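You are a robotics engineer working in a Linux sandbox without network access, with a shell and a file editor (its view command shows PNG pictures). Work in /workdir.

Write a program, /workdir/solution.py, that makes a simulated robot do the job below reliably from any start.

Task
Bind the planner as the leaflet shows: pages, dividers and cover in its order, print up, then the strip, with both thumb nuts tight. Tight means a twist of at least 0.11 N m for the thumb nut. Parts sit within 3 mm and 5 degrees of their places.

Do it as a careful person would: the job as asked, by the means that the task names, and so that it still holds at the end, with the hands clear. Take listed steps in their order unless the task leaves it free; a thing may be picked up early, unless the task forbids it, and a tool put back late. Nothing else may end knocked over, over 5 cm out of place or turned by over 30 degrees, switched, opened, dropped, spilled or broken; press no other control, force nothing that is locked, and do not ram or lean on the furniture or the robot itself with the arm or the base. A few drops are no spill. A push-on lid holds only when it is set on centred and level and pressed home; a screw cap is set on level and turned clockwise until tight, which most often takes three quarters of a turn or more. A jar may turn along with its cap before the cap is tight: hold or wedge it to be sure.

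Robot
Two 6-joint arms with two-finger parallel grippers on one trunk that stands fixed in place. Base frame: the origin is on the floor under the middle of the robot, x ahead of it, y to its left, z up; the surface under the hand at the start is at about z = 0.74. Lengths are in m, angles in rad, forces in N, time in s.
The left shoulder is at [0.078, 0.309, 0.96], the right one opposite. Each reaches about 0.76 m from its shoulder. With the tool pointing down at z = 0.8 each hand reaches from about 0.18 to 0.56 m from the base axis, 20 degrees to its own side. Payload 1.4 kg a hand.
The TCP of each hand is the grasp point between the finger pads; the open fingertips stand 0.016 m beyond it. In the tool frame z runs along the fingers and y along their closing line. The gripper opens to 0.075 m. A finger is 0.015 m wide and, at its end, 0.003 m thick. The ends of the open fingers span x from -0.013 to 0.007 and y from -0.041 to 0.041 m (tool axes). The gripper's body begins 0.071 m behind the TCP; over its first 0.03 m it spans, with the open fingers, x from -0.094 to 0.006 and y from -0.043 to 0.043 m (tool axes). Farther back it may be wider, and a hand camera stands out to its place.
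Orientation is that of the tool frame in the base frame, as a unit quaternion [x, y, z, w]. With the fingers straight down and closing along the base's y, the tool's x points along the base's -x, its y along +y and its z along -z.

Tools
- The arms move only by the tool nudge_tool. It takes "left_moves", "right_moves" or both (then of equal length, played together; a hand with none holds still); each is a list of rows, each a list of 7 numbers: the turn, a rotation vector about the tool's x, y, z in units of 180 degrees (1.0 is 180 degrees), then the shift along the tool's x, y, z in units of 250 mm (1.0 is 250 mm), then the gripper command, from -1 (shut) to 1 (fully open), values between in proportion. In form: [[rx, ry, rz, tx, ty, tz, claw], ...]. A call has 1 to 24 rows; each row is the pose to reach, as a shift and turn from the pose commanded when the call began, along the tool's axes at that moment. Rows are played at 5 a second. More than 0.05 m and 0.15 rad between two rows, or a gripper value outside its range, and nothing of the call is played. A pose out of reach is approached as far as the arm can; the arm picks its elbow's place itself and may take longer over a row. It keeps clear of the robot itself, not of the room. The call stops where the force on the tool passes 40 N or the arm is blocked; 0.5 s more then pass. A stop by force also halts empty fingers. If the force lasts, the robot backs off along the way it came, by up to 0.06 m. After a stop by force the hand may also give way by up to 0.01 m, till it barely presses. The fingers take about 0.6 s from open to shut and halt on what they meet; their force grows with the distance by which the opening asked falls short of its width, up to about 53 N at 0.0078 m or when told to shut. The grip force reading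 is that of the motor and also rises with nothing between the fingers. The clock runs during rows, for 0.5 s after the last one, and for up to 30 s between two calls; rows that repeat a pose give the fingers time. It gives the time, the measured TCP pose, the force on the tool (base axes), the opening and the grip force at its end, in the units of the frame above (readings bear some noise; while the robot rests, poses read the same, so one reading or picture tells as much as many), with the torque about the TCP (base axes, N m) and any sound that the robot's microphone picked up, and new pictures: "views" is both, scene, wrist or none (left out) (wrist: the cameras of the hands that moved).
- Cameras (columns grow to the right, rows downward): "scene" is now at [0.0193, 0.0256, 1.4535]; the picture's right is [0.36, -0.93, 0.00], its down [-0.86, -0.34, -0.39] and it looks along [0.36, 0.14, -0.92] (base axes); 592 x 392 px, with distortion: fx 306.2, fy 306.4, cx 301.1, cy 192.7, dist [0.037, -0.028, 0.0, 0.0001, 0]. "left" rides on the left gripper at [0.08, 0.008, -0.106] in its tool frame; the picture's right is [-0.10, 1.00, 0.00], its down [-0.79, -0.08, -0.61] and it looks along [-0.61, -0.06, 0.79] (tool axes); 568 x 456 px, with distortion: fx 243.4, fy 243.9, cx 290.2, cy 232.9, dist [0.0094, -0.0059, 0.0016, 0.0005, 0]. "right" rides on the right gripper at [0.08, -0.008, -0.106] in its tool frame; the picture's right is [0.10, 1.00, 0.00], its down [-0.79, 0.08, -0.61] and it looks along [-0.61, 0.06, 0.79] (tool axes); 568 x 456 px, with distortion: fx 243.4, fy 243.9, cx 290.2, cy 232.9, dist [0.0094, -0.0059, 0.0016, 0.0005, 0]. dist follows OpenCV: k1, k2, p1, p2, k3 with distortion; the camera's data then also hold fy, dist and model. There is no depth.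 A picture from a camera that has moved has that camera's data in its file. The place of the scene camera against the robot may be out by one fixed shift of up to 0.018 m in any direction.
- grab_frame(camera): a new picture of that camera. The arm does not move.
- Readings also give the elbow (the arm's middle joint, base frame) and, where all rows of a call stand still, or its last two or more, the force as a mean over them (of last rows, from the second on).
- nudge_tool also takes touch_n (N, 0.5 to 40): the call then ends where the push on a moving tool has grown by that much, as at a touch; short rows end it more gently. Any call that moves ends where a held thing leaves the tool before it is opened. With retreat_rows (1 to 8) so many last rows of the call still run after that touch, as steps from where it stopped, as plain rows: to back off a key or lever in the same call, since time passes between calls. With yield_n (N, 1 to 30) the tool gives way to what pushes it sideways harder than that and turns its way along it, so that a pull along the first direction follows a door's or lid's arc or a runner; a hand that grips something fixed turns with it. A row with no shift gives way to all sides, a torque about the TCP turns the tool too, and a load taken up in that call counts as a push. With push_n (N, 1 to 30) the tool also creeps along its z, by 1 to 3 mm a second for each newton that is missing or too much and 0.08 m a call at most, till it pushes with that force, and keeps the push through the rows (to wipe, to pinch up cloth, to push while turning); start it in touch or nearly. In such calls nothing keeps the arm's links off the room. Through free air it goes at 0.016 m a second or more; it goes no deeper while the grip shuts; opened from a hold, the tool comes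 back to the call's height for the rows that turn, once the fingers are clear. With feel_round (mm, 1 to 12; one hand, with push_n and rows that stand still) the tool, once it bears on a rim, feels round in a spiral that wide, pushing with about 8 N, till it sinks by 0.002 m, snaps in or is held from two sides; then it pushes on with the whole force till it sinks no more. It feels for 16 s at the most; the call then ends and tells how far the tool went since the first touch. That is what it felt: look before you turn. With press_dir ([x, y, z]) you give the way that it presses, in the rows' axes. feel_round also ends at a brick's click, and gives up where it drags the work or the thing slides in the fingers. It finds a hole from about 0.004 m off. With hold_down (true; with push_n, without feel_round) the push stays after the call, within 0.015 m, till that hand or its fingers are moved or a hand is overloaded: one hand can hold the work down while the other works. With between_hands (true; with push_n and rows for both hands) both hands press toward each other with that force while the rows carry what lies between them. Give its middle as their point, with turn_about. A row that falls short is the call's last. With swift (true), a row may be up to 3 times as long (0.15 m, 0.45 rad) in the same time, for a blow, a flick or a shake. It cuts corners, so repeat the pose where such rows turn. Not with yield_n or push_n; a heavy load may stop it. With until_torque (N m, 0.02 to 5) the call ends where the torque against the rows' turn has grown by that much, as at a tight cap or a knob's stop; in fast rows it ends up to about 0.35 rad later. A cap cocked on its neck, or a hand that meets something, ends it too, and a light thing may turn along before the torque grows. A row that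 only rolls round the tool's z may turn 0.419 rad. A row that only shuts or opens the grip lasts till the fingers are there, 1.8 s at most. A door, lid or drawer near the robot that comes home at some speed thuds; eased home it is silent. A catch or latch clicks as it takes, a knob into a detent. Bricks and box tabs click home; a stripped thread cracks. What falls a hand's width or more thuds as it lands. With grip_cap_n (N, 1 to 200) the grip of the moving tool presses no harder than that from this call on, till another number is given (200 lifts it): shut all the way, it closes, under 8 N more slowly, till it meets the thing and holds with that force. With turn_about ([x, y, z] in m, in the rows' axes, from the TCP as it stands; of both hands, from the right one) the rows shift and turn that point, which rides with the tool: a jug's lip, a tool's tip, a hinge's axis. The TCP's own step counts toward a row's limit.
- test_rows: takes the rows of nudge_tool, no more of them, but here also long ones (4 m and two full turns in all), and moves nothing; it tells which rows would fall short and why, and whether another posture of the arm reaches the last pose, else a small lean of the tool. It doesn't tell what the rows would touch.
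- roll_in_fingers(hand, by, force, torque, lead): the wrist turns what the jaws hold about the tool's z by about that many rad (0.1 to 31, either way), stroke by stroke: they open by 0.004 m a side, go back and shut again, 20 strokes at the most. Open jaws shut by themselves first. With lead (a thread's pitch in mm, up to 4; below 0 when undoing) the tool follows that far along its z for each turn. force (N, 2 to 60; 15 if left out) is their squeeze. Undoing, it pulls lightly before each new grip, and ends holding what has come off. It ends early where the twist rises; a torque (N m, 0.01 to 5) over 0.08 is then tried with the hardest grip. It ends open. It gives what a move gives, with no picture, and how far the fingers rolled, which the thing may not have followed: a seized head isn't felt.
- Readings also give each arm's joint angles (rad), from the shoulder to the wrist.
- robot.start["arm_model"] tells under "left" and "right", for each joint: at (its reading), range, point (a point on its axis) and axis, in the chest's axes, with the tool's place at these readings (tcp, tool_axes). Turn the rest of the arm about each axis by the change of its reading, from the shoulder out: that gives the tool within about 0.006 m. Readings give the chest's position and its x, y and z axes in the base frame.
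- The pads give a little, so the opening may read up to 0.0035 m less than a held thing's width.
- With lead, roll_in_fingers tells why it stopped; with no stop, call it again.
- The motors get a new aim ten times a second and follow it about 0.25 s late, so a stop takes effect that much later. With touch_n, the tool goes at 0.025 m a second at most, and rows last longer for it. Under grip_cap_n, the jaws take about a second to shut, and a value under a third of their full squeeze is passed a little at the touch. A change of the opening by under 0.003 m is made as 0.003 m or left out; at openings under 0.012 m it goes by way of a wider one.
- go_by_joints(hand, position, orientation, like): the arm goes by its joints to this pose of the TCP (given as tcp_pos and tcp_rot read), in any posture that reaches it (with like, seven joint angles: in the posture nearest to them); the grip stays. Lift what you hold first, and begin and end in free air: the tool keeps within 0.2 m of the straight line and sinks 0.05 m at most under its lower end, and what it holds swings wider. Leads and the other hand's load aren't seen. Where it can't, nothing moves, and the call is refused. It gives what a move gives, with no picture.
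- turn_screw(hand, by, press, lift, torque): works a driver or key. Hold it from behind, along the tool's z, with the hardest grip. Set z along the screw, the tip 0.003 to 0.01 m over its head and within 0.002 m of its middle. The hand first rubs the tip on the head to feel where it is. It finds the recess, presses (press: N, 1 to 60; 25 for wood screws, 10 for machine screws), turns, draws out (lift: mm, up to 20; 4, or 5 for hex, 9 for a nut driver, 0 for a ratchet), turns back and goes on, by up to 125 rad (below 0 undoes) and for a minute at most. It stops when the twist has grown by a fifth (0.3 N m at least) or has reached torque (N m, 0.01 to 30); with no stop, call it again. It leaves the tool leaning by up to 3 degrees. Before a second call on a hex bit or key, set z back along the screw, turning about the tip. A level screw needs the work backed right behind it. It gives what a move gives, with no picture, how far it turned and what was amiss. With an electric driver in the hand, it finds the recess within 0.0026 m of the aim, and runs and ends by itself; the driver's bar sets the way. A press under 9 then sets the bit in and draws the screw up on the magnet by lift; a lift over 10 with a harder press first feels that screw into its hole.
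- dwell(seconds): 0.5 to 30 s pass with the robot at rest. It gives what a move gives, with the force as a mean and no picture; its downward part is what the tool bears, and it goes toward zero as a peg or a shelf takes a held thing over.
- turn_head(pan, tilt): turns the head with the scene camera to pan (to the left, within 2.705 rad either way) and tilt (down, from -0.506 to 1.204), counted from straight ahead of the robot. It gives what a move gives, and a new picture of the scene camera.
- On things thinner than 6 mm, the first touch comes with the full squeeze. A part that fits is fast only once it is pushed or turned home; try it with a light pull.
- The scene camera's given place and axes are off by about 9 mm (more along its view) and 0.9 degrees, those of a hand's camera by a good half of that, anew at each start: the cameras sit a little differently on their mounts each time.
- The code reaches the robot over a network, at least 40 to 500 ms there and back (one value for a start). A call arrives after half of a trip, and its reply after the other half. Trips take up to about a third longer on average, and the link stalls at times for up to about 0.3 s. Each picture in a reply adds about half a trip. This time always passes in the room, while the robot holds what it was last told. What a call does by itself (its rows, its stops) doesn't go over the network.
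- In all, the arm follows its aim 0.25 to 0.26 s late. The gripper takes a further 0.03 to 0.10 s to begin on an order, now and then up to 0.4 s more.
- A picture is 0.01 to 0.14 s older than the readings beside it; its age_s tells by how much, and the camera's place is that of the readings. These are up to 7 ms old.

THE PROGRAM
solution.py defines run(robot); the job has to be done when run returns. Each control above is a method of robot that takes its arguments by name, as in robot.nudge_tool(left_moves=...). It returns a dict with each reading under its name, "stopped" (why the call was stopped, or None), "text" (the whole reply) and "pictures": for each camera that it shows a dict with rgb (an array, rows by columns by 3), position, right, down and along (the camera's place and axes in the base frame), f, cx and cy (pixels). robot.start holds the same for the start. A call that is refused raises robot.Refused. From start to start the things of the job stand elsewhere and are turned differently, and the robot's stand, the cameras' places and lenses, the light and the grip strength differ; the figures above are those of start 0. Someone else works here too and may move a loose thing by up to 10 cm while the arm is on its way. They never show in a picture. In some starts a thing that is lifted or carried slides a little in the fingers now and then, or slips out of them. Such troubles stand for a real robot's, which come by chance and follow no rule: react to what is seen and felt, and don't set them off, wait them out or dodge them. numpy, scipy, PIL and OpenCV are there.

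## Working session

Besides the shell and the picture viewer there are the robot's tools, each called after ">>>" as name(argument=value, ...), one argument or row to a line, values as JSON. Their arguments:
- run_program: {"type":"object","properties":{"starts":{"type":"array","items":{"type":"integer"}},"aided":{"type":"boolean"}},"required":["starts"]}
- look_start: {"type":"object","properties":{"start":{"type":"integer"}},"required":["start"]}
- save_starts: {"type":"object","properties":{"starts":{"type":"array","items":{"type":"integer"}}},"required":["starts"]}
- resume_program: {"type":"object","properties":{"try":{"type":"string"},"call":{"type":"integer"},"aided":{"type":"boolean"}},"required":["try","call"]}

Start 0 reads:
t: 0.0
left_tcp_pos: [0.2835, 0.4357, 0.9957]
left_tcp_rot: [-0.003, 1.0, 0.006, -0.003]
left_wrist_force: [0.5, 0.3, 0.1]
left_torque: [-0.01, 0.04, -0.01]
left_opening: 0.075
left_finger_force: 0.0
left_joint angles: [-0.464, 0.106, 0.0, 1.653, 1.382, 1.583, -0.457]
left_elbow: [0.1031, 0.321, 1.2231]
right_tcp_pos: [0.3657, -0.2465, 0.9547]
right_tcp_rot: [-0.001, 1.0, 0.006, 0.001]
right_wrist_force: [-0.8, -0.2, 0.2]
right_torque: [-0.02, 0.0, 0.0]
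right_opening: 0.075
right_finger_force: 0.1
right_joint angles: [0.147, 0.312, 0.0, 1.562, 1.264, 1.559, 0.143]
right_elbow: [0.1598, -0.2849, 1.211]
chest position: [-0.0, -0.0, 0.96]
chest axes: [[1.0, -0.0002, 0.0], [0.0002, 1.0, 0.0], [0.0, 0.0, 1.0]]
head pan, tilt: [0.374, 1.169]
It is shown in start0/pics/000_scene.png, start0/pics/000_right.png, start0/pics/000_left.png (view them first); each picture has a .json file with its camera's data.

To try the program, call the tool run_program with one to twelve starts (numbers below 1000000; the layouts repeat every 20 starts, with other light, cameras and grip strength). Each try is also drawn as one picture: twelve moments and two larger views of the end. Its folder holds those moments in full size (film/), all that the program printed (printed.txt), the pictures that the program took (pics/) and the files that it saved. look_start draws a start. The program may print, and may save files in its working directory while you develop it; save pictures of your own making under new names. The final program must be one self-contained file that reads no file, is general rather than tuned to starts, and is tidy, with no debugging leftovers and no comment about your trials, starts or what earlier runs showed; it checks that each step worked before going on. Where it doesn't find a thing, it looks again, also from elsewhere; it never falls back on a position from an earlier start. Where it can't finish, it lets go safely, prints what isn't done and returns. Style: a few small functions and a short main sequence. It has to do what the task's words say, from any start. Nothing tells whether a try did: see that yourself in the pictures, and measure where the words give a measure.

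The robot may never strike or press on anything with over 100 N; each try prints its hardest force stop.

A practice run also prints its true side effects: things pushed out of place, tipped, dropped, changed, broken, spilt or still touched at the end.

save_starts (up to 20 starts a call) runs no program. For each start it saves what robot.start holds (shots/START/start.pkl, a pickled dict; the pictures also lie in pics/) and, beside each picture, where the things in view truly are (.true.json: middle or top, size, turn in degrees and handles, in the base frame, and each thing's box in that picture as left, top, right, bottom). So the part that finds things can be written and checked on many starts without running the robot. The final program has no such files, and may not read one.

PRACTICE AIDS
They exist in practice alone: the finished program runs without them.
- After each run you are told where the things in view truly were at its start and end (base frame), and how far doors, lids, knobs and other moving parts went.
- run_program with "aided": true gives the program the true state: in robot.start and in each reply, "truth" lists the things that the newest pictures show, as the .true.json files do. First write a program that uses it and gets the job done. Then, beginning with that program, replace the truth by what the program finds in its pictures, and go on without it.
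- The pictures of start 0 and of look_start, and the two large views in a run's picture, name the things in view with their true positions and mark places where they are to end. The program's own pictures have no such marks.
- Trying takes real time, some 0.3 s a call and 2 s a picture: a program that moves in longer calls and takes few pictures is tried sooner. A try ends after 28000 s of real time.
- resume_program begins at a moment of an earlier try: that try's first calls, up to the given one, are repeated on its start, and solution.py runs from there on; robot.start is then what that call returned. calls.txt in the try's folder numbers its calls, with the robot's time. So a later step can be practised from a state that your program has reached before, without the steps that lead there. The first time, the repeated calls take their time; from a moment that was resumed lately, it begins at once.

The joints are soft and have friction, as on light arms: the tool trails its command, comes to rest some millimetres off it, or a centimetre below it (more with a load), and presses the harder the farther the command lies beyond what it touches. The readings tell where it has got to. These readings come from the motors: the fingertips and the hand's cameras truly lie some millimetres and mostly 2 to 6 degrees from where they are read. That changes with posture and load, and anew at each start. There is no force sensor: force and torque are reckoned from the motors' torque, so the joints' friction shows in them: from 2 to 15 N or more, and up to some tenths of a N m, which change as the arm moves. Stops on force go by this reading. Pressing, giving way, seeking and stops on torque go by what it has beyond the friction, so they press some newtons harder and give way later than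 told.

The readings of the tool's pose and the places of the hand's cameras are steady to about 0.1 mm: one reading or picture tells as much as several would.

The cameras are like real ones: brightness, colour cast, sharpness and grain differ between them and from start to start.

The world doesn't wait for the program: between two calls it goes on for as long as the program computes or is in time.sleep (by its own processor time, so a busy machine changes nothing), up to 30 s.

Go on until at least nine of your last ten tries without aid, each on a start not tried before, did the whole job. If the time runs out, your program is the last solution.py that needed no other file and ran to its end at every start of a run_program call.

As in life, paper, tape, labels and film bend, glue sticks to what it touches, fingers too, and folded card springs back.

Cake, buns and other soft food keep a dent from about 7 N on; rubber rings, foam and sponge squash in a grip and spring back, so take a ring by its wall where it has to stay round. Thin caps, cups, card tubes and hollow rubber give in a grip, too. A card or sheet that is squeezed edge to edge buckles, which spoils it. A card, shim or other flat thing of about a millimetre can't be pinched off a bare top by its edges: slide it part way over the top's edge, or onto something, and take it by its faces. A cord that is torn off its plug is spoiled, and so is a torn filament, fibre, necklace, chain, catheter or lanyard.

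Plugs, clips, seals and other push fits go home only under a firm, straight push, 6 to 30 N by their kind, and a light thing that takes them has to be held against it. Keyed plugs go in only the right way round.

```bash
cd /workdir; ls -laR . | head -50; nproc; free -g; python3 -c "import cv2, numpy, scipy; print(cv2.__version__, numpy.__version__, scipy.__version__)"; cat start0/pics/*.json
```

```text
.:
total 16
drwxr-xr-x  4 agent agent 4096 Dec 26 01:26 .
drwxr-xr-x 22 root  root  4096 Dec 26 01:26 ..
drwxr-xr-x  2 agent agent 4096 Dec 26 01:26 pics
drwxr-xr-x  3 agent agent 4096 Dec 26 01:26 start0

./pics:
total 8
drwxr-xr-x 2 agent agent 4096 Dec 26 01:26 .
drwxr-xr-x 4 agent agent 4096 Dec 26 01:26 ..

./start0:
total 12
drwxr-xr-x 3 agent agent 4096 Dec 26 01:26 .
drwxr-xr-x 4 agent agent 4096 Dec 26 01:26 ..
drwxr-xr-x 2 agent agent 4096 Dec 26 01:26 pics

./start0/pics:
total 992
drwxr-xr-x 2 agent agent   4096 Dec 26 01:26 .
drwxr-xr-x 3 agent agent   4096 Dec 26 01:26 ..
-rw-r--r-- 1 agent agent    273 Jan  1  1970 000_left.json
-rw-r--r-- 1 agent agent 344609 Jan  1  1970 000_left.png
-rw-r--r-- 1 agent agent    276 Jan  1  1970 000_right.json
-rw-r--r-- 1 agent agent 314273 Jan  1  1970 000_right.png
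-rw-r--r-- 1 agent agent    267 Jan  1  1970 000_scene.json
-rw-r--r-- 1 agent agent 327941 Jan  1  1970 000_scene.png
2
               total        used        free      shared  buff/cache   available
Mem:               3           0           3           0           0           3
Swap:              0           0           0
4.12.0 2.3.5 1.16.1
{"position": [0.2051, 0.4408, 1.1018], "right": [0.0929, 0.9956, 0.0102], "down": [0.7901, -0.08, 0.6078], "along": [0.606, -0.0484, -0.794], "f": 243.4, "cx": 290.2, "cy": 232.9, "fy": 243.9, "dist": [0.0094, -0.0059, 0.0016, 0.0005, 0], "model": "radial", "age_s": 0.044}{"position": [0.2868, -0.2556, 1.0619], "right": [-0.0981, 0.9951, 0.012], "down": [0.7853, 0.0701, 0.6152], "along": [0.6113, 0.0698, -0.7883], "f": 243.4, "cx": 290.2, "cy": 232.9, "fy": 243.9, "dist": [0.0094, -0.0059, 0.0016, 0.0005, 0], "model": "radial", "age_s": 0.034}{"position": [0.0193, 0.0256, 1.4535], "right": [0.3641, -0.9314, 0.0], "down": [-0.8576, -0.3353, -0.39], "along": [0.3632, 0.142, -0.9208], "f": 306.2, "cx": 301.1, "cy": 192.7, "fy": 306.4, "dist": [0.037, -0.028, 0.0, 0.0001, 0], "model": "radial", "age_s": 0.03}
```

View /workdir/start0/pics/000_scene.png

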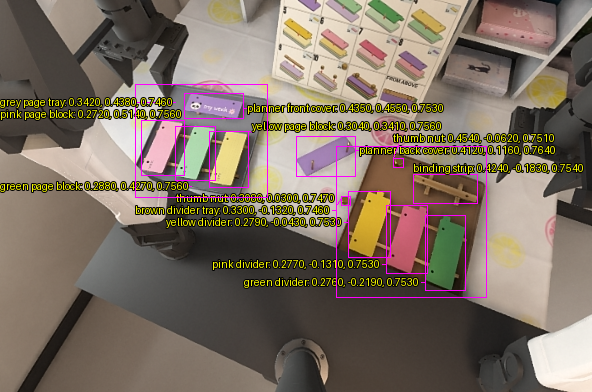

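View /workdir/start0/pics/000_right.png

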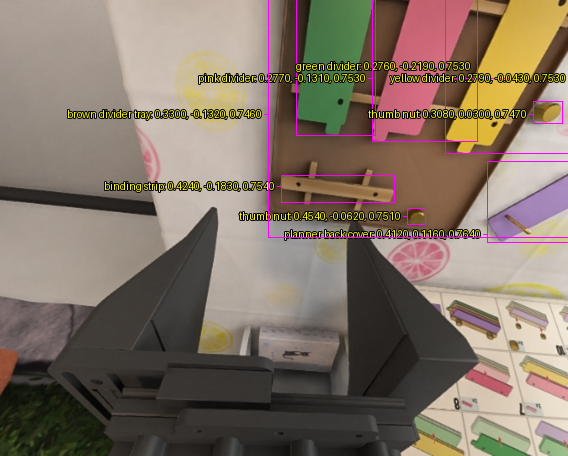

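View /workdir/start0/pics/000_left.png

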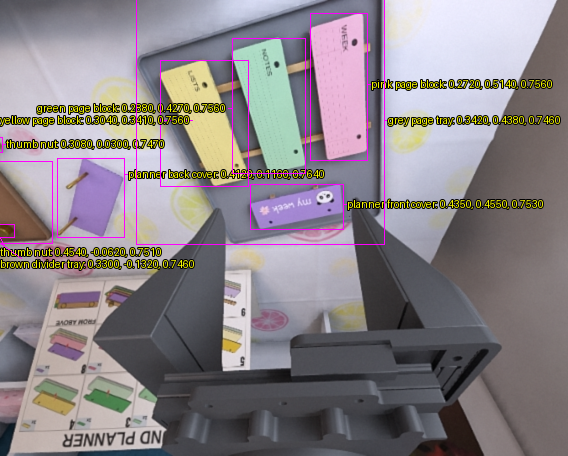

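>>> save_starts(
  starts=[0,1,2,3,4,5,6,7,8,9,10,11,12,13,14,15,16,17,18,19],
)

```text
shots/0: start.pkl, pics/000_scene.true.json, pics/000_right.true.json, pics/000_left.true.json
shots/1: start.pkl, pics/000_scene.true.json, pics/000_right.true.json, pics/000_left.true.json
shots/2: start.pkl, pics/000_scene.true.json, pics/000_right.true.json, pics/000_left.true.json
shots/3: start.pkl, pics/000_scene.true.json, pics/000_right.true.json, pics/000_left.true.json
shots/4: start.pkl, pics/000_scene.true.json, pics/000_right.true.json, pics/000_left.true.json
shots/5: start.pkl, pics/000_scene.true.json, pics/000_right.true.json, pics/000_left.true.json
shots/6: start.pkl, pics/000_scene.true.json, pics/000_right.true.json, pics/000_left.true.json
shots/7: start.pkl, pics/000_scene.true.json, pics/000_right.true.json, pics/000_left.true.json
shots/8: start.pkl, pics/000_scene.true.json, pics/000_right.true.json, pics/000_left.true.json
shots/9: start.pkl, pics/000_scene.true.json, pics/000_right.true.json, pics/000_left.true.json
shots/10: start.pkl, pics/000_scene.true.json, pics/000_right.true.json, pics/000_left.true.json
shots/11: start.pkl, pics/000_scene.true.json, pics/000_right.true.json, pics/000_left.true.json
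shots/12: start.pkl, pics/000_scene.true.json, pics/000_right.true.json, pics/000_left.true.json
shots/13: start.pkl, pics/000_scene.true.json, pics/000_right.true.json, pics/000_left.true.json
shots/14: start.pkl, pics/000_scene.true.json, pics/000_right.true.json, pics/000_left.true.json
shots/15: start.pkl, pics/000_scene.true.json, pics/000_right.true.json, pics/000_left.true.json
shots/16: start.pkl, pics/000_scene.true.json, pics/000_right.true.json, pics/000_left.true.json
shots/17: start.pkl, pics/000_scene.true.json, pics/000_right.true.json, pics/000_left.true.json
shots/18: start.pkl, pics/000_scene.true.json, pics/000_right.true.json, pics/000_left.true.json
shots/19: start.pkl, pics/000_scene.true.json, pics/000_right.true.json, pics/000_left.true.json
```

>>> look_start(
  start=1,
)

```text
t: 0.0
left_tcp_pos: [0.2766, 0.4461, 0.95]
left_tcp_rot: [-0.005, 1.0, 0.001, -0.007]
left_wrist_force: [-0.8, -0.7, -0.2]
left_torque: [0.02, 0.02, 0.01]
left_opening: 0.075
left_finger_force: 0.1
left_joint angles: [-0.508, 0.119, 0.0, 1.822, 1.213, 1.58, -0.497]
left_elbow: [0.1049, 0.3251, 1.2219]
right_tcp_pos: [0.3345, -0.2088, 0.9539]
right_tcp_rot: [-0.003, 1.0, 0.006, 0.002]
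right_wrist_force: [0.2, 0.1, 0.3]
right_torque: [0.0, -0.01, 0.0]
right_opening: 0.075
right_finger_force: 0.0
right_joint angles: [0.274, 0.223, 0.0, 1.679, 1.232, 1.56, 0.269]
right_elbow: [0.1359, -0.2792, 1.2171]
chest position: [0.0001, -0.0002, 0.9599]
chest axes: [[1.0, -0.0002, 0.0], [0.0002, 1.0, 0.0], [0.0, 0.0, 1.0]]
head pan, tilt: [0.202, 1.035]
pictures: runs/002_start1/pics/000_scene.png, runs/002_start1/pics/000_right.png, runs/002_start1/pics/000_left.png
```

```bash
cd /workdir; cat shots/0/pics/000_scene.true.json; echo; python3 -c "
import pickle
d=pickle.load(open('shots/0/start.pkl','rb'))
for k,v in d.items():
    if k=='pictures':
        for c,p in v.items(): print(c,{a:(b if a!='rgb' else b.shape) for a,b in p.items()})
    else: print(k,':',v)
"; ls shots/0/pics
```

```text
{"time_s": 0.0, "things": [{"name": "planner back cover", "centre": [0.412, 0.116, 0.764], "size": [0.15, 0.056, 0.048], "yaw": 141.0, "tilt": 0, "foot_top_z": [0.74, 0.787], "box": [296, 136, 355, 176]}, {"name": "green page block", "centre": [0.288, 0.427, 0.756], "size": [0.15, 0.056, 0.008], "yaw": 11.0, "tilt": 0, "foot_top_z": [0.752, 0.76], "box": [175, 126, 215, 180]}, {"name": "green divider", "centre": [0.276, -0.219, 0.753], "size": [0.162, 0.056, 0.002], "yaw": -1.0, "tilt": 0, "foot_top_z": [0.752, 0.754], "box": [425, 215, 465, 290]}, {"name": "yellow page block", "centre": [0.304, 0.341, 0.756], "size": [0.15, 0.056, 0.008], "yaw": 11.0, "tilt": 0, "foot_top_z": [0.752, 0.76], "box": [209, 131, 248, 187]}, {"name": "yellow divider", "centre": [0.279, -0.043, 0.753], "size": [0.162, 0.056, 0.002], "yaw": -1.0, "tilt": 0, "foot_top_z": [0.752, 0.754], "box": [348, 191, 390, 257]}, {"name": "pink page block", "centre": [0.272, 0.514, 0.756], "size": [0.15, 0.056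, 0.008], "yaw": 11.0, "tilt": 0, "foot_top_z": [0.752, 0.76], "box": [141, 120, 184, 175]}, {"name": "pink divider", "centre": [0.277, -0.131, 0.753], "size": [0.162, 0.056, 0.002], "yaw": -1.0, "tilt": 0, "foot_top_z": [0.752, 0.754], "box": [386, 205, 427, 273]}, {"name": "planner front cover", "centre": [0.435, 0.455, 0.753], "size": [0.15, 0.056, 0.002], "yaw": -79.0, "tilt": 0, "foot_top_z": [0.752, 0.754], "box": [184, 93, 243, 118]}, {"name": "binding strip", "centre": [0.424, -0.183, 0.754], "size": [0.15, 0.018, 0.005], "yaw": -91.0, "tilt": 0, "foot_top_z": [0.752, 0.757], "box": [413, 174, 477, 203]}, {"name": "thumb nut", "centre": [0.454, -0.062, 0.751], "size": [0.02, 0.02, 0.014], "yaw": 86.0, "tilt": 0, "foot_top_z": [0.744, 0.757], "box": [393, 158, 403, 167]}, {"name": "thumb nut", "centre": [0.308, 0.03, 0.747], "size": [0.02, 0.02, 0.014], "yaw": -9.0, "tilt": 0, "foot_top_z": [0.74, 0.753], "box": [341, 196, 350, 205]}, {"name": "brown divider tray", "centre": [0.33, -0.132, 0.746], "size": [0.28, 0.3, 0.012], "yaw": -91.0, "tilt": 0, "foot_top_z": [0.74, 0.752], "box": [336, 146, 486, 297]}, {"name": "grey page tray", "centre": [0.342, 0.438, 0.746], "size": [0.28, 0.3, 0.012], "yaw": -79.0, "tilt": 0, "foot_top_z": [0.74, 0.752], "box": [135, 84, 267, 197]}]}
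stopped : None
text : t: 0.0
left_tcp_pos: [0.2835, 0.4357, 0.9957]
left_tcp_rot: [-0.003, 1.0, 0.006, -0.003]
left_wrist_force: [0.5, 0.3, 0.1]
left_torque: [-0.01, 0.04, -0.01]
left_opening: 0.075
left_finger_force: 0.0
left_joint angles: [-0.464, 0.106, 0.0, 1.653, 1.382, 1.583, -0.457]
left_elbow: [0.1031, 0.321, 1.2231]
right_tcp_pos: [0.3657, -0.2465, 0.9547]
right_tcp_rot: [-0.001, 1.0, 0.006, 0.001]
right_wrist_force: [-0.8, -0.2, 0.2]
right_torque: [-0.02, 0.0, 0.0]
right_opening: 0.075
right_finger_force: 0.1
right_joint angles: [0.147, 0.312, 0.0, 1.562, 1.264, 1.559, 0.143]
right_elbow: [0.1598, -0.2849, 1.211]
chest position: [-0.0, -0.0, 0.96]
chest axes: [[1.0, -0.0002, 0.0], [0.0002, 1.0, 0.0], [0.0, 0.0, 1.0]]
head pan, tilt: [0.374, 1.169]
t : 0.0
left_tcp_pos : [0.2835, 0.4357, 0.9957]
left_tcp_rot : [-0.003, 1.0, 0.006, -0.003]
left_wrist_force : [0.5, 0.3, 0.1]
left_torque : [-0.01, 0.04, -0.01]
left_opening : 0.075
left_finger_force : 0.0
left_joint angles : [-0.464, 0.106, 0.0, 1.653, 1.382, 1.583, -0.457]
left_elbow : [0.1031, 0.321, 1.2231]
right_tcp_pos : [0.3657, -0.2465, 0.9547]
right_tcp_rot : [-0.001, 1.0, 0.006, 0.001]
right_wrist_force : [-0.8, -0.2, 0.2]
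right_torque : [-0.02, 0.0, 0.0]
right_opening : 0.075
right_finger_force : 0.1
right_joint angles : [0.147, 0.312, 0.0, 1.562, 1.264, 1.559, 0.143]
right_elbow : [0.1598, -0.2849, 1.211]
chest position : [-0.0, -0.0, 0.96]
chest axes : [[1.0, -0.0002, 0.0], [0.0002, 1.0, 0.0], [0.0, 0.0, 1.0]]
head pan, tilt : [0.374, 1.169]
scene {'position': array([0.0193, 0.0256, 1.4535]), 'right': array([ 0.3641, -0.9314,  0.    ]), 'down': array([-0.8576, -0.3353, -0.39  ]), 'along': array([ 0.3632,  0.142 , -0.9208]), 'f': 306.2, 'cx': 301.1, 'cy': 192.7, 'fy': 306.4, 'dist': array([ 0.037 , -0.028 ,  0.    ,  0.0001,  0.    ]), 'model': 'radial', 'age_s': 0.03, 'rgb': (392, 592, 3)}
right {'position': array([ 0.2868, -0.2556,  1.0619]), 'right': array([-0.0981,  0.9951,  0.012 ]), 'down': array([0.7853, 0.0701, 0.6152]), 'along': array([ 0.6113,  0.0698, -0.7883]), 'f': 243.4, 'cx': 290.2, 'cy': 232.9, 'fy': 243.9, 'dist': array([ 0.0094, -0.0059,  0.0016,  0.0005,  0.    ]), 'model': 'radial', 'age_s': 0.034, 'rgb': (456, 568, 3)}
left {'position': array([0.2051, 0.4408, 1.1018]), 'right': array([0.0929, 0.9956, 0.0102]), 'down': array([ 0.7901, -0.08  ,  0.6078]), 'along': array([ 0.606 , -0.0484, -0.794 ]), 'f': 243.4, 'cx': 290.2, 'cy': 232.9, 'fy': 243.9, 'dist': array([ 0.0094, -0.0059,  0.0016,  0.0005,  0.    ]), 'model': 'radial', 'age_s': 0.044, 'rgb': (456, 568, 3)}
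arm_model : {'left': {'at': [-0.46391, 0.10647, 0.0, 1.65213, 1.38248, 1.58319, -0.45797], 'range': [[-2.58309, 3.01942], [-1.53589, 2.05949], [0.0, 0.0], [0.03491, 3.05433], [-1.53589, 1.53589], [0.03491, 3.10669], [-2.05949, 2.05949]], 'point': [[0.06, 0.3, -0.0409], [0.0779, 0.3089, 0.0], [0.0779, 0.3089, 0.0], [0.103, 0.3215, 0.2625], [0.3283, 0.4342, 0.2757], [0.3636, 0.4519, 0.2018], [0.3281, 0.4346, 0.1664]], 'axis': [[0.0, 0.0, -1.0], [-0.4474, 0.8943, 0.0], [0.0, 0.0, 0.0], [-0.4474, 0.8943, 0.0], [-0.4474, 0.8943, 0.0], [0.8943, 0.4474, 0.0006], [0.005, -0.0113, 0.9999]], 'slides': [False, False, False, False, False, False, False], 'tcp': [0.2835, 0.4358, 0.0357], 'tool_axes': [[-1.0, -0.0059, 0.0049], [-0.0059, 0.9999, 0.0114], [-0.005, 0.0113, -0.9999]]}, 'right': {'at': [0.14591, 0.31311, 0.0, 1.56172, 1.26275, 1.55823, 0.14382], 'range': [[-2.58309, 3.01942], [-1.53589, 2.05949], [0.0, 0.0], [0.03491, 3.05433], [-1.53589, 1.53589], [0.03491, 3.10669], [-2.05949, 2.05949]], 'point': [[0.06, -0.3, -0.0409], [0.0798, -0.2971, 0.0], [0.0798, -0.2971, 0.0], [0.1602, -0.2852, 0.2512], [0.4093, -0.2486, 0.2351], [0.4487, -0.2429, 0.1612], [0.4097, -0.2482, 0.1258]], 'axis': [[0.0, 0.0, 1.0], [-0.1454, 0.9894, 0.0], [0.0, 0.0, 0.0], [-0.1454, 0.9894, 0.0], [-0.1454, 0.9894, 0.0], [-0.9894, -0.1454, -0.0039], [0.0021, 0.013, -0.9999]], 'slides': [False, False, False, False, False, False, False], 'tcp': [0.3659, -0.2465, -0.0053], 'tool_axes': [[-1.0, -0.002, -0.0021], [-0.0021, 0.9999, 0.013], [0.0021, 0.013, -0.9999]]}}
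000_left.json
000_left.png
000_left.true.json
000_right.json
000_right.png
000_right.true.json
000_scene.json
000_scene.png
000_scene.true.json
```

View /workdir/runs/002_start1/pics/000_scene.png

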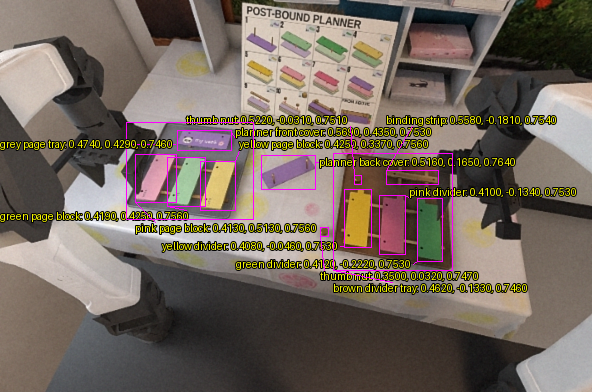

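```bash
cd /workdir; mkdir -p v; cat > view.py <<'EOF'
import sys, cv2, numpy as np
def crop(path, box, s, out):
    im=cv2.imread(path)
    if box: im=im[box[1]:box[3], box[0]:box[2]]
    cv2.imwrite(out, cv2.resize(im,None,fx=s,fy=s,interpolation=cv2.INTER_CUBIC))
def mont(paths, cols, out, s=1, box=None):
    ims=[cv2.imread(p) if isinstance(p,str) else p for p in paths]
    if box: ims=[i[box[1]:box[3], box[0]:box[2]] for i in ims]
    ims=[cv2.resize(i,None,fx=s,fy=s,interpolation=cv2.INTER_CUBIC if s>1 else cv2.INTER_AREA) for i in ims]
    h=max(i.shape[0] for i in ims); w=max(i.shape[1] for i in ims)
    rows=(len(ims)+cols-1)//cols
    M=np.zeros((rows*h,cols*w,3),np.uint8)
    for k,i in enumerate(ims):
        M[k//cols*h:k//cols*h+i.shape[0], k%cols*w:k%cols*w+i.shape[1]]=i
    cv2.imwrite(out,M)
EOF
python3 -c "
from view import *
crop('shots/1/pics/000_scene.png',(225,0,415,140),7,'v/a.png')
mont([f'shots/{i}/pics/000_scene.png' for i in range(9)],3,'v/b.png')
mont([f'shots/{i}/pics/000_scene.png' for i in range(9,20)],3,'v/c.png')
"
python3 - <<'EOF'
import json
for s in range(20):
    d={}
    for c in ['scene','left','right']:
        for t in json.load(open(f'/workdir/shots/{s}/pics/000_{c}.true.json'))['things']:
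            d[t['name']+str(t['centre'])]=t
    print(s, '; '.join(f"{t['name'].replace('planner ','').replace(' page block','P').replace(' divider','D')} {t['centre'][0]:.2f},{t['centre'][1]:.2f},{t['foot_top_z'][0]:.3f} {t['yaw']:.0f}" for t in d.values()))
EOF
```

```text
0 back cover 0.41,0.12,0.740 141; greenP 0.29,0.43,0.752 11; greenD 0.28,-0.22,0.752 -1; yellowP 0.30,0.34,0.752 11; yellowD 0.28,-0.04,0.752 -1; pinkP 0.27,0.51,0.752 11; pinkD 0.28,-0.13,0.752 -1; front cover 0.43,0.46,0.752 -79; binding strip 0.42,-0.18,0.752 -91; thumb nut 0.45,-0.06,0.744 86; thumb nut 0.31,0.03,0.740 -9; brownD tray 0.33,-0.13,0.740 -91; grey page tray 0.34,0.44,0.740 -79
1 back cover 0.52,0.17,0.740 130; greenP 0.42,0.42,0.752 4; greenD 0.41,-0.22,0.752 1; yellowP 0.42,0.34,0.752 4; yellowD 0.41,-0.05,0.752 1; pinkP 0.41,0.51,0.752 4; pinkD 0.41,-0.13,0.752 1; front cover 0.57,0.43,0.752 -86; binding strip 0.56,-0.18,0.752 -89; thumb nut 0.35,0.03,0.740 -173; thumb nut 0.52,-0.03,0.744 -66; brownD tray 0.46,-0.13,0.740 -89; grey page tray 0.47,0.43,0.740 -86
2 back cover 0.44,0.10,0.740 -125; greenP 0.35,0.36,0.752 15; greenD 0.35,-0.26,0.752 0; yellowP 0.37,0.28,0.752 15; yellowD 0.35,-0.09,0.752 0; pinkP 0.32,0.45,0.752 15; pinkD 0.35,-0.17,0.752 0; front cover 0.49,0.40,0.752 -75; binding strip 0.49,-0.23,0.752 -90; thumb nut 0.53,-0.07,0.744 -166; thumb nut 0.51,-0.02,0.740 15; brownD tray 0.40,-0.17,0.740 -90; grey page tray 0.40,0.38,0.740 -75
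3 back cover 0.48,0.08,0.740 77; greenP 0.46,0.37,0.752 3; greenD 0.45,-0.26,0.752 0; yellowP 0.47,0.28,0.752 3; yellowD 0.45,-0.09,0.752 0; pinkP 0.46,0.46,0.752 3; pinkD 0.45,-0.17,0.752 0; front cover 0.61,0.38,0.752 -87; binding strip 0.59,-0.23,0.752 -90; thumb nut 0.40,-0.02,0.740 18; thumb nut 0.59,-0.02,0.740 -19; brownD tray 0.50,-0.17,0.740 -90; grey page tray 0.52,0.37,0.740 -87
4 back cover 0.45,0.28,0.740 -169; greenP 0.46,0.57,0.752 -8; greenD 0.46,-0.05,0.752 0; yellowP 0.45,0.48,0.752 -8; yellowD 0.46,0.12,0.752 0; pinkP 0.47,0.66,0.752 -8; pinkD 0.46,0.04,0.752 0; front cover 0.61,0.55,0.752 -98; binding strip 0.60,-0.01,0.752 -90; thumb nut 0.53,-0.17,0.740 173; thumb nut 0.57,0.16,0.744 -19; grey page tray 0.52,0.56,0.740 -98
5 back cover 0.55,0.08,0.740 -15; greenP 0.41,0.40,0.752 -7; greenD 0.38,-0.22,0.752 -3; yellowP 0.40,0.31,0.752 -7; yellowD 0.39,-0.04,0.752 -3; pinkP 0.42,0.48,0.752 -7; pinkD 0.38,-0.13,0.752 -3; front cover 0.56,0.38,0.752 -97; binding strip 0.53,-0.19,0.752 -93; thumb nut 0.51,-0.01,0.744 117; thumb nut 0.55,-0.03,0.744 -93; brownD tray 0.43,-0.13,0.740 -93; grey page tray 0.47,0.39,0.740 -97
6 back cover 0.52,0.15,0.740 145; greenP 0.40,0.45,0.752 10; greenD 0.40,-0.16,0.752 0; yellowP 0.42,0.36,0.752 10; yellowD 0.40,0.01,0.752 0; pinkP 0.39,0.54,0.752 10; pinkD 0.40,-0.07,0.752 0; front cover 0.55,0.47,0.752 -80; binding strip 0.55,-0.12,0.752 -90; thumb nut 0.58,-0.00,0.744 -14; thumb nut 0.51,0.05,0.744 141; grey page tray 0.46,0.46,0.740 -80; brownD tray 0.45,-0.07,0.740 -90
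7 back cover 0.52,0.27,0.740 169; greenP 0.41,0.59,0.752 -8; greenD 0.42,-0.07,0.752 5; yellowP 0.40,0.50,0.752 -8; yellowD 0.40,0.10,0.752 5; pinkP 0.43,0.68,0.752 -8; pinkD 0.41,0.01,0.752 5; front cover 0.56,0.57,0.752 -98; binding strip 0.56,-0.02,0.752 -85; thumb nut 0.52,0.15,0.744 -2; thumb nut 0.58,0.11,0.744 -147; brownD tray 0.46,0.02,0.740 -85
8 back cover 0.45,0.19,0.740 45; greenP 0.35,0.48,0.752 2; greenD 0.34,-0.15,0.752 -3; yellowP 0.36,0.39,0.752 2; yellowD 0.35,0.02,0.752 -3; pinkP 0.35,0.57,0.752 2; pinkD 0.35,-0.07,0.752 -3; front cover 0.51,0.48,0.752 -88; binding strip 0.49,-0.12,0.752 -93; thumb nut 0.53,-0.02,0.744 24; thumb nut 0.47,-0.01,0.744 73; grey page tray 0.41,0.48,0.740 -88; brownD tray 0.40,-0.07,0.740 -93
9 back cover 0.49,0.12,0.740 -14; greenP 0.37,0.39,0.752 3; greenD 0.34,-0.25,0.752 -1; yellowP 0.38,0.31,0.752 3; yellowD 0.35,-0.08,0.752 -1; pinkP 0.37,0.48,0.752 3; pinkD 0.35,-0.17,0.752 -1; front cover 0.52,0.40,0.752 -87; binding strip 0.49,-0.22,0.752 -91; thumb nut 0.42,-0.33,0.740 -18; thumb nut 0.49,-0.07,0.744 -77; grey page tray 0.43,0.40,0.740 -87; brownD tray 0.40,-0.17,0.740 -91
10 back cover 0.39,0.31,0.740 80; greenP 0.30,0.60,0.752 -2; greenD 0.32,-0.07,0.752 10; yellowP 0.30,0.51,0.752 -2; yellowD 0.29,0.10,0.752 10; pinkP 0.30,0.69,0.752 -2; pinkD 0.30,0.01,0.752 10; front cover 0.45,0.60,0.752 -92; binding strip 0.46,-0.01,0.752 -80; thumb nut 0.41,0.07,0.744 -176; thumb nut 0.46,0.13,0.744 81; brownD tray 0.35,0.02,0.740 -80; grey page tray 0.35,0.60,0.740 -92; leaflet 0.67,0.37,0.740 -88
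11 back cover 0.33,0.14,0.740 -26; greenP 0.31,0.36,0.752 -3; greenD 0.30,-0.26,0.752 0; yellowP 0.31,0.28,0.752 -3; yellowD 0.30,-0.09,0.752 0; pinkP 0.32,0.45,0.752 -3; pinkD 0.30,-0.17,0.752 0; front cover 0.46,0.36,0.752 -93; binding strip 0.45,-0.23,0.752 -90; thumb nut 0.26,-0.34,0.740 -69; thumb nut 0.40,-0.15,0.744 12; grey page tray 0.37,0.36,0.740 -93; brownD tray 0.35,-0.17,0.740 -90
12 back cover 0.32,0.30,0.740 -58; greenP 0.31,0.58,0.752 -5; greenD 0.27,-0.06,0.752 -5; yellowP 0.30,0.49,0.752 -5; yellowD 0.29,0.11,0.752 -5; pinkP 0.32,0.67,0.752 -5; pinkD 0.28,0.02,0.752 -5; front cover 0.46,0.57,0.752 -95; binding strip 0.42,-0.04,0.752 -95; thumb nut 0.44,0.06,0.744 -114; thumb nut 0.42,0.12,0.744 98; brownD tray 0.33,0.02,0.740 -95; grey page tray 0.36,0.58,0.740 -95; leaflet 0.69,0.31,0.740 -80
13 back cover 0.38,0.30,0.740 -54; greenP 0.37,0.59,0.752 0; greenD 0.35,-0.06,0.752 0; yellowP 0.37,0.50,0.752 0; yellowD 0.35,0.11,0.752 0; pinkP 0.37,0.68,0.752 0; pinkD 0.35,0.03,0.752 0; front cover 0.52,0.59,0.752 -90; binding strip 0.49,-0.03,0.752 -90; thumb nut 0.52,0.11,0.744 -43; thumb nut 0.51,0.18,0.740 64; brownD tray 0.40,0.03,0.740 -90; leaflet 0.70,0.30,0.740 -89; grey page tray 0.42,0.59,0.740 -90
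14 back cover 0.45,0.22,0.740 -16; greenP 0.40,0.48,0.752 15; greenD 0.38,-0.16,0.752 1; yellowP 0.42,0.40,0.752 15; yellowD 0.38,0.02,0.752 1; pinkP 0.38,0.56,0.752 15; pinkD 0.38,-0.07,0.752 1; front cover 0.55,0.52,0.752 -75; binding strip 0.53,-0.12,0.752 -89; thumb nut 0.52,0.04,0.744 -151; thumb nut 0.56,0.04,0.744 17; brownD tray 0.43,-0.07,0.740 -89; grey page tray 0.45,0.49,0.740 -75
15 back cover 0.50,0.11,0.740 -111; greenP 0.34,0.40,0.752 -4; greenD 0.36,-0.22,0.752 0; yellowP 0.34,0.31,0.752 -4; yellowD 0.36,-0.05,0.752 0; pinkP 0.35,0.49,0.752 -4; pinkD 0.36,-0.14,0.752 0; front cover 0.49,0.39,0.752 -94; binding strip 0.51,-0.19,0.752 -90; thumb nut 0.42,0.03,0.740 151; thumb nut 0.47,-0.03,0.744 -111; grey page tray 0.40,0.40,0.740 -94; brownD tray 0.41,-0.14,0.740 -90
16 back cover 0.46,0.23,0.740 -148; greenP 0.39,0.47,0.752 4; greenD 0.40,-0.16,0.752 0; yellowP 0.39,0.39,0.752 4; yellowD 0.40,0.01,0.752 0; pinkP 0.38,0.56,0.752 4; pinkD 0.40,-0.07,0.752 0; front cover 0.54,0.48,0.752 -86; binding strip 0.55,-0.12,0.752 -90; thumb nut 0.58,-0.00,0.744 125; thumb nut 0.55,0.08,0.740 177; brownD tray 0.45,-0.07,0.740 -90; grey page tray 0.44,0.48,0.740 -86; leaflet 0.74,0.12,0.740 -93
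17 back cover 0.38,0.19,0.740 137; greenP 0.30,0.51,0.752 9; greenD 0.29,-0.16,0.752 -4; yellowP 0.32,0.42,0.752 9; yellowD 0.31,0.02,0.752 -4; pinkP 0.29,0.59,0.752 9; pinkD 0.30,-0.07,0.752 -4; front cover 0.45,0.53,0.752 -81; binding strip 0.45,-0.13,0.752 -94; thumb nut 0.43,-0.01,0.744 -94; thumb nut 0.47,0.00,0.744 -174; brownD tray 0.35,-0.07,0.740 -94; grey page tray 0.36,0.52,0.740 -81
18 back cover 0.43,0.13,0.740 163; greenP 0.37,0.44,0.752 6; greenD 0.35,-0.21,0.752 0; yellowP 0.38,0.36,0.752 6; yellowD 0.35,-0.04,0.752 0; pinkP 0.36,0.53,0.752 6; pinkD 0.35,-0.12,0.752 0; front cover 0.52,0.46,0.752 -84; binding strip 0.49,-0.17,0.752 -90; thumb nut 0.46,-0.06,0.744 131; thumb nut 0.53,-0.01,0.744 178; grey page tray 0.42,0.45,0.740 -84; brownD tray 0.40,-0.12,0.740 -90
19 back cover 0.35,0.18,0.740 -162; greenP 0.33,0.43,0.752 5; greenD 0.34,-0.22,0.752 -1; yellowP 0.34,0.34,0.752 5; yellowD 0.34,-0.05,0.752 -1; pinkP 0.32,0.51,0.752 5; pinkD 0.34,-0.14,0.752 -1; front cover 0.48,0.44,0.752 -85; binding strip 0.48,-0.19,0.752 -91; thumb nut 0.40,0.03,0.740 78; thumb nut 0.51,-0.09,0.744 -150; brownD tray 0.39,-0.14,0.740 -91; grey page tray 0.39,0.43,0.740 -85
```

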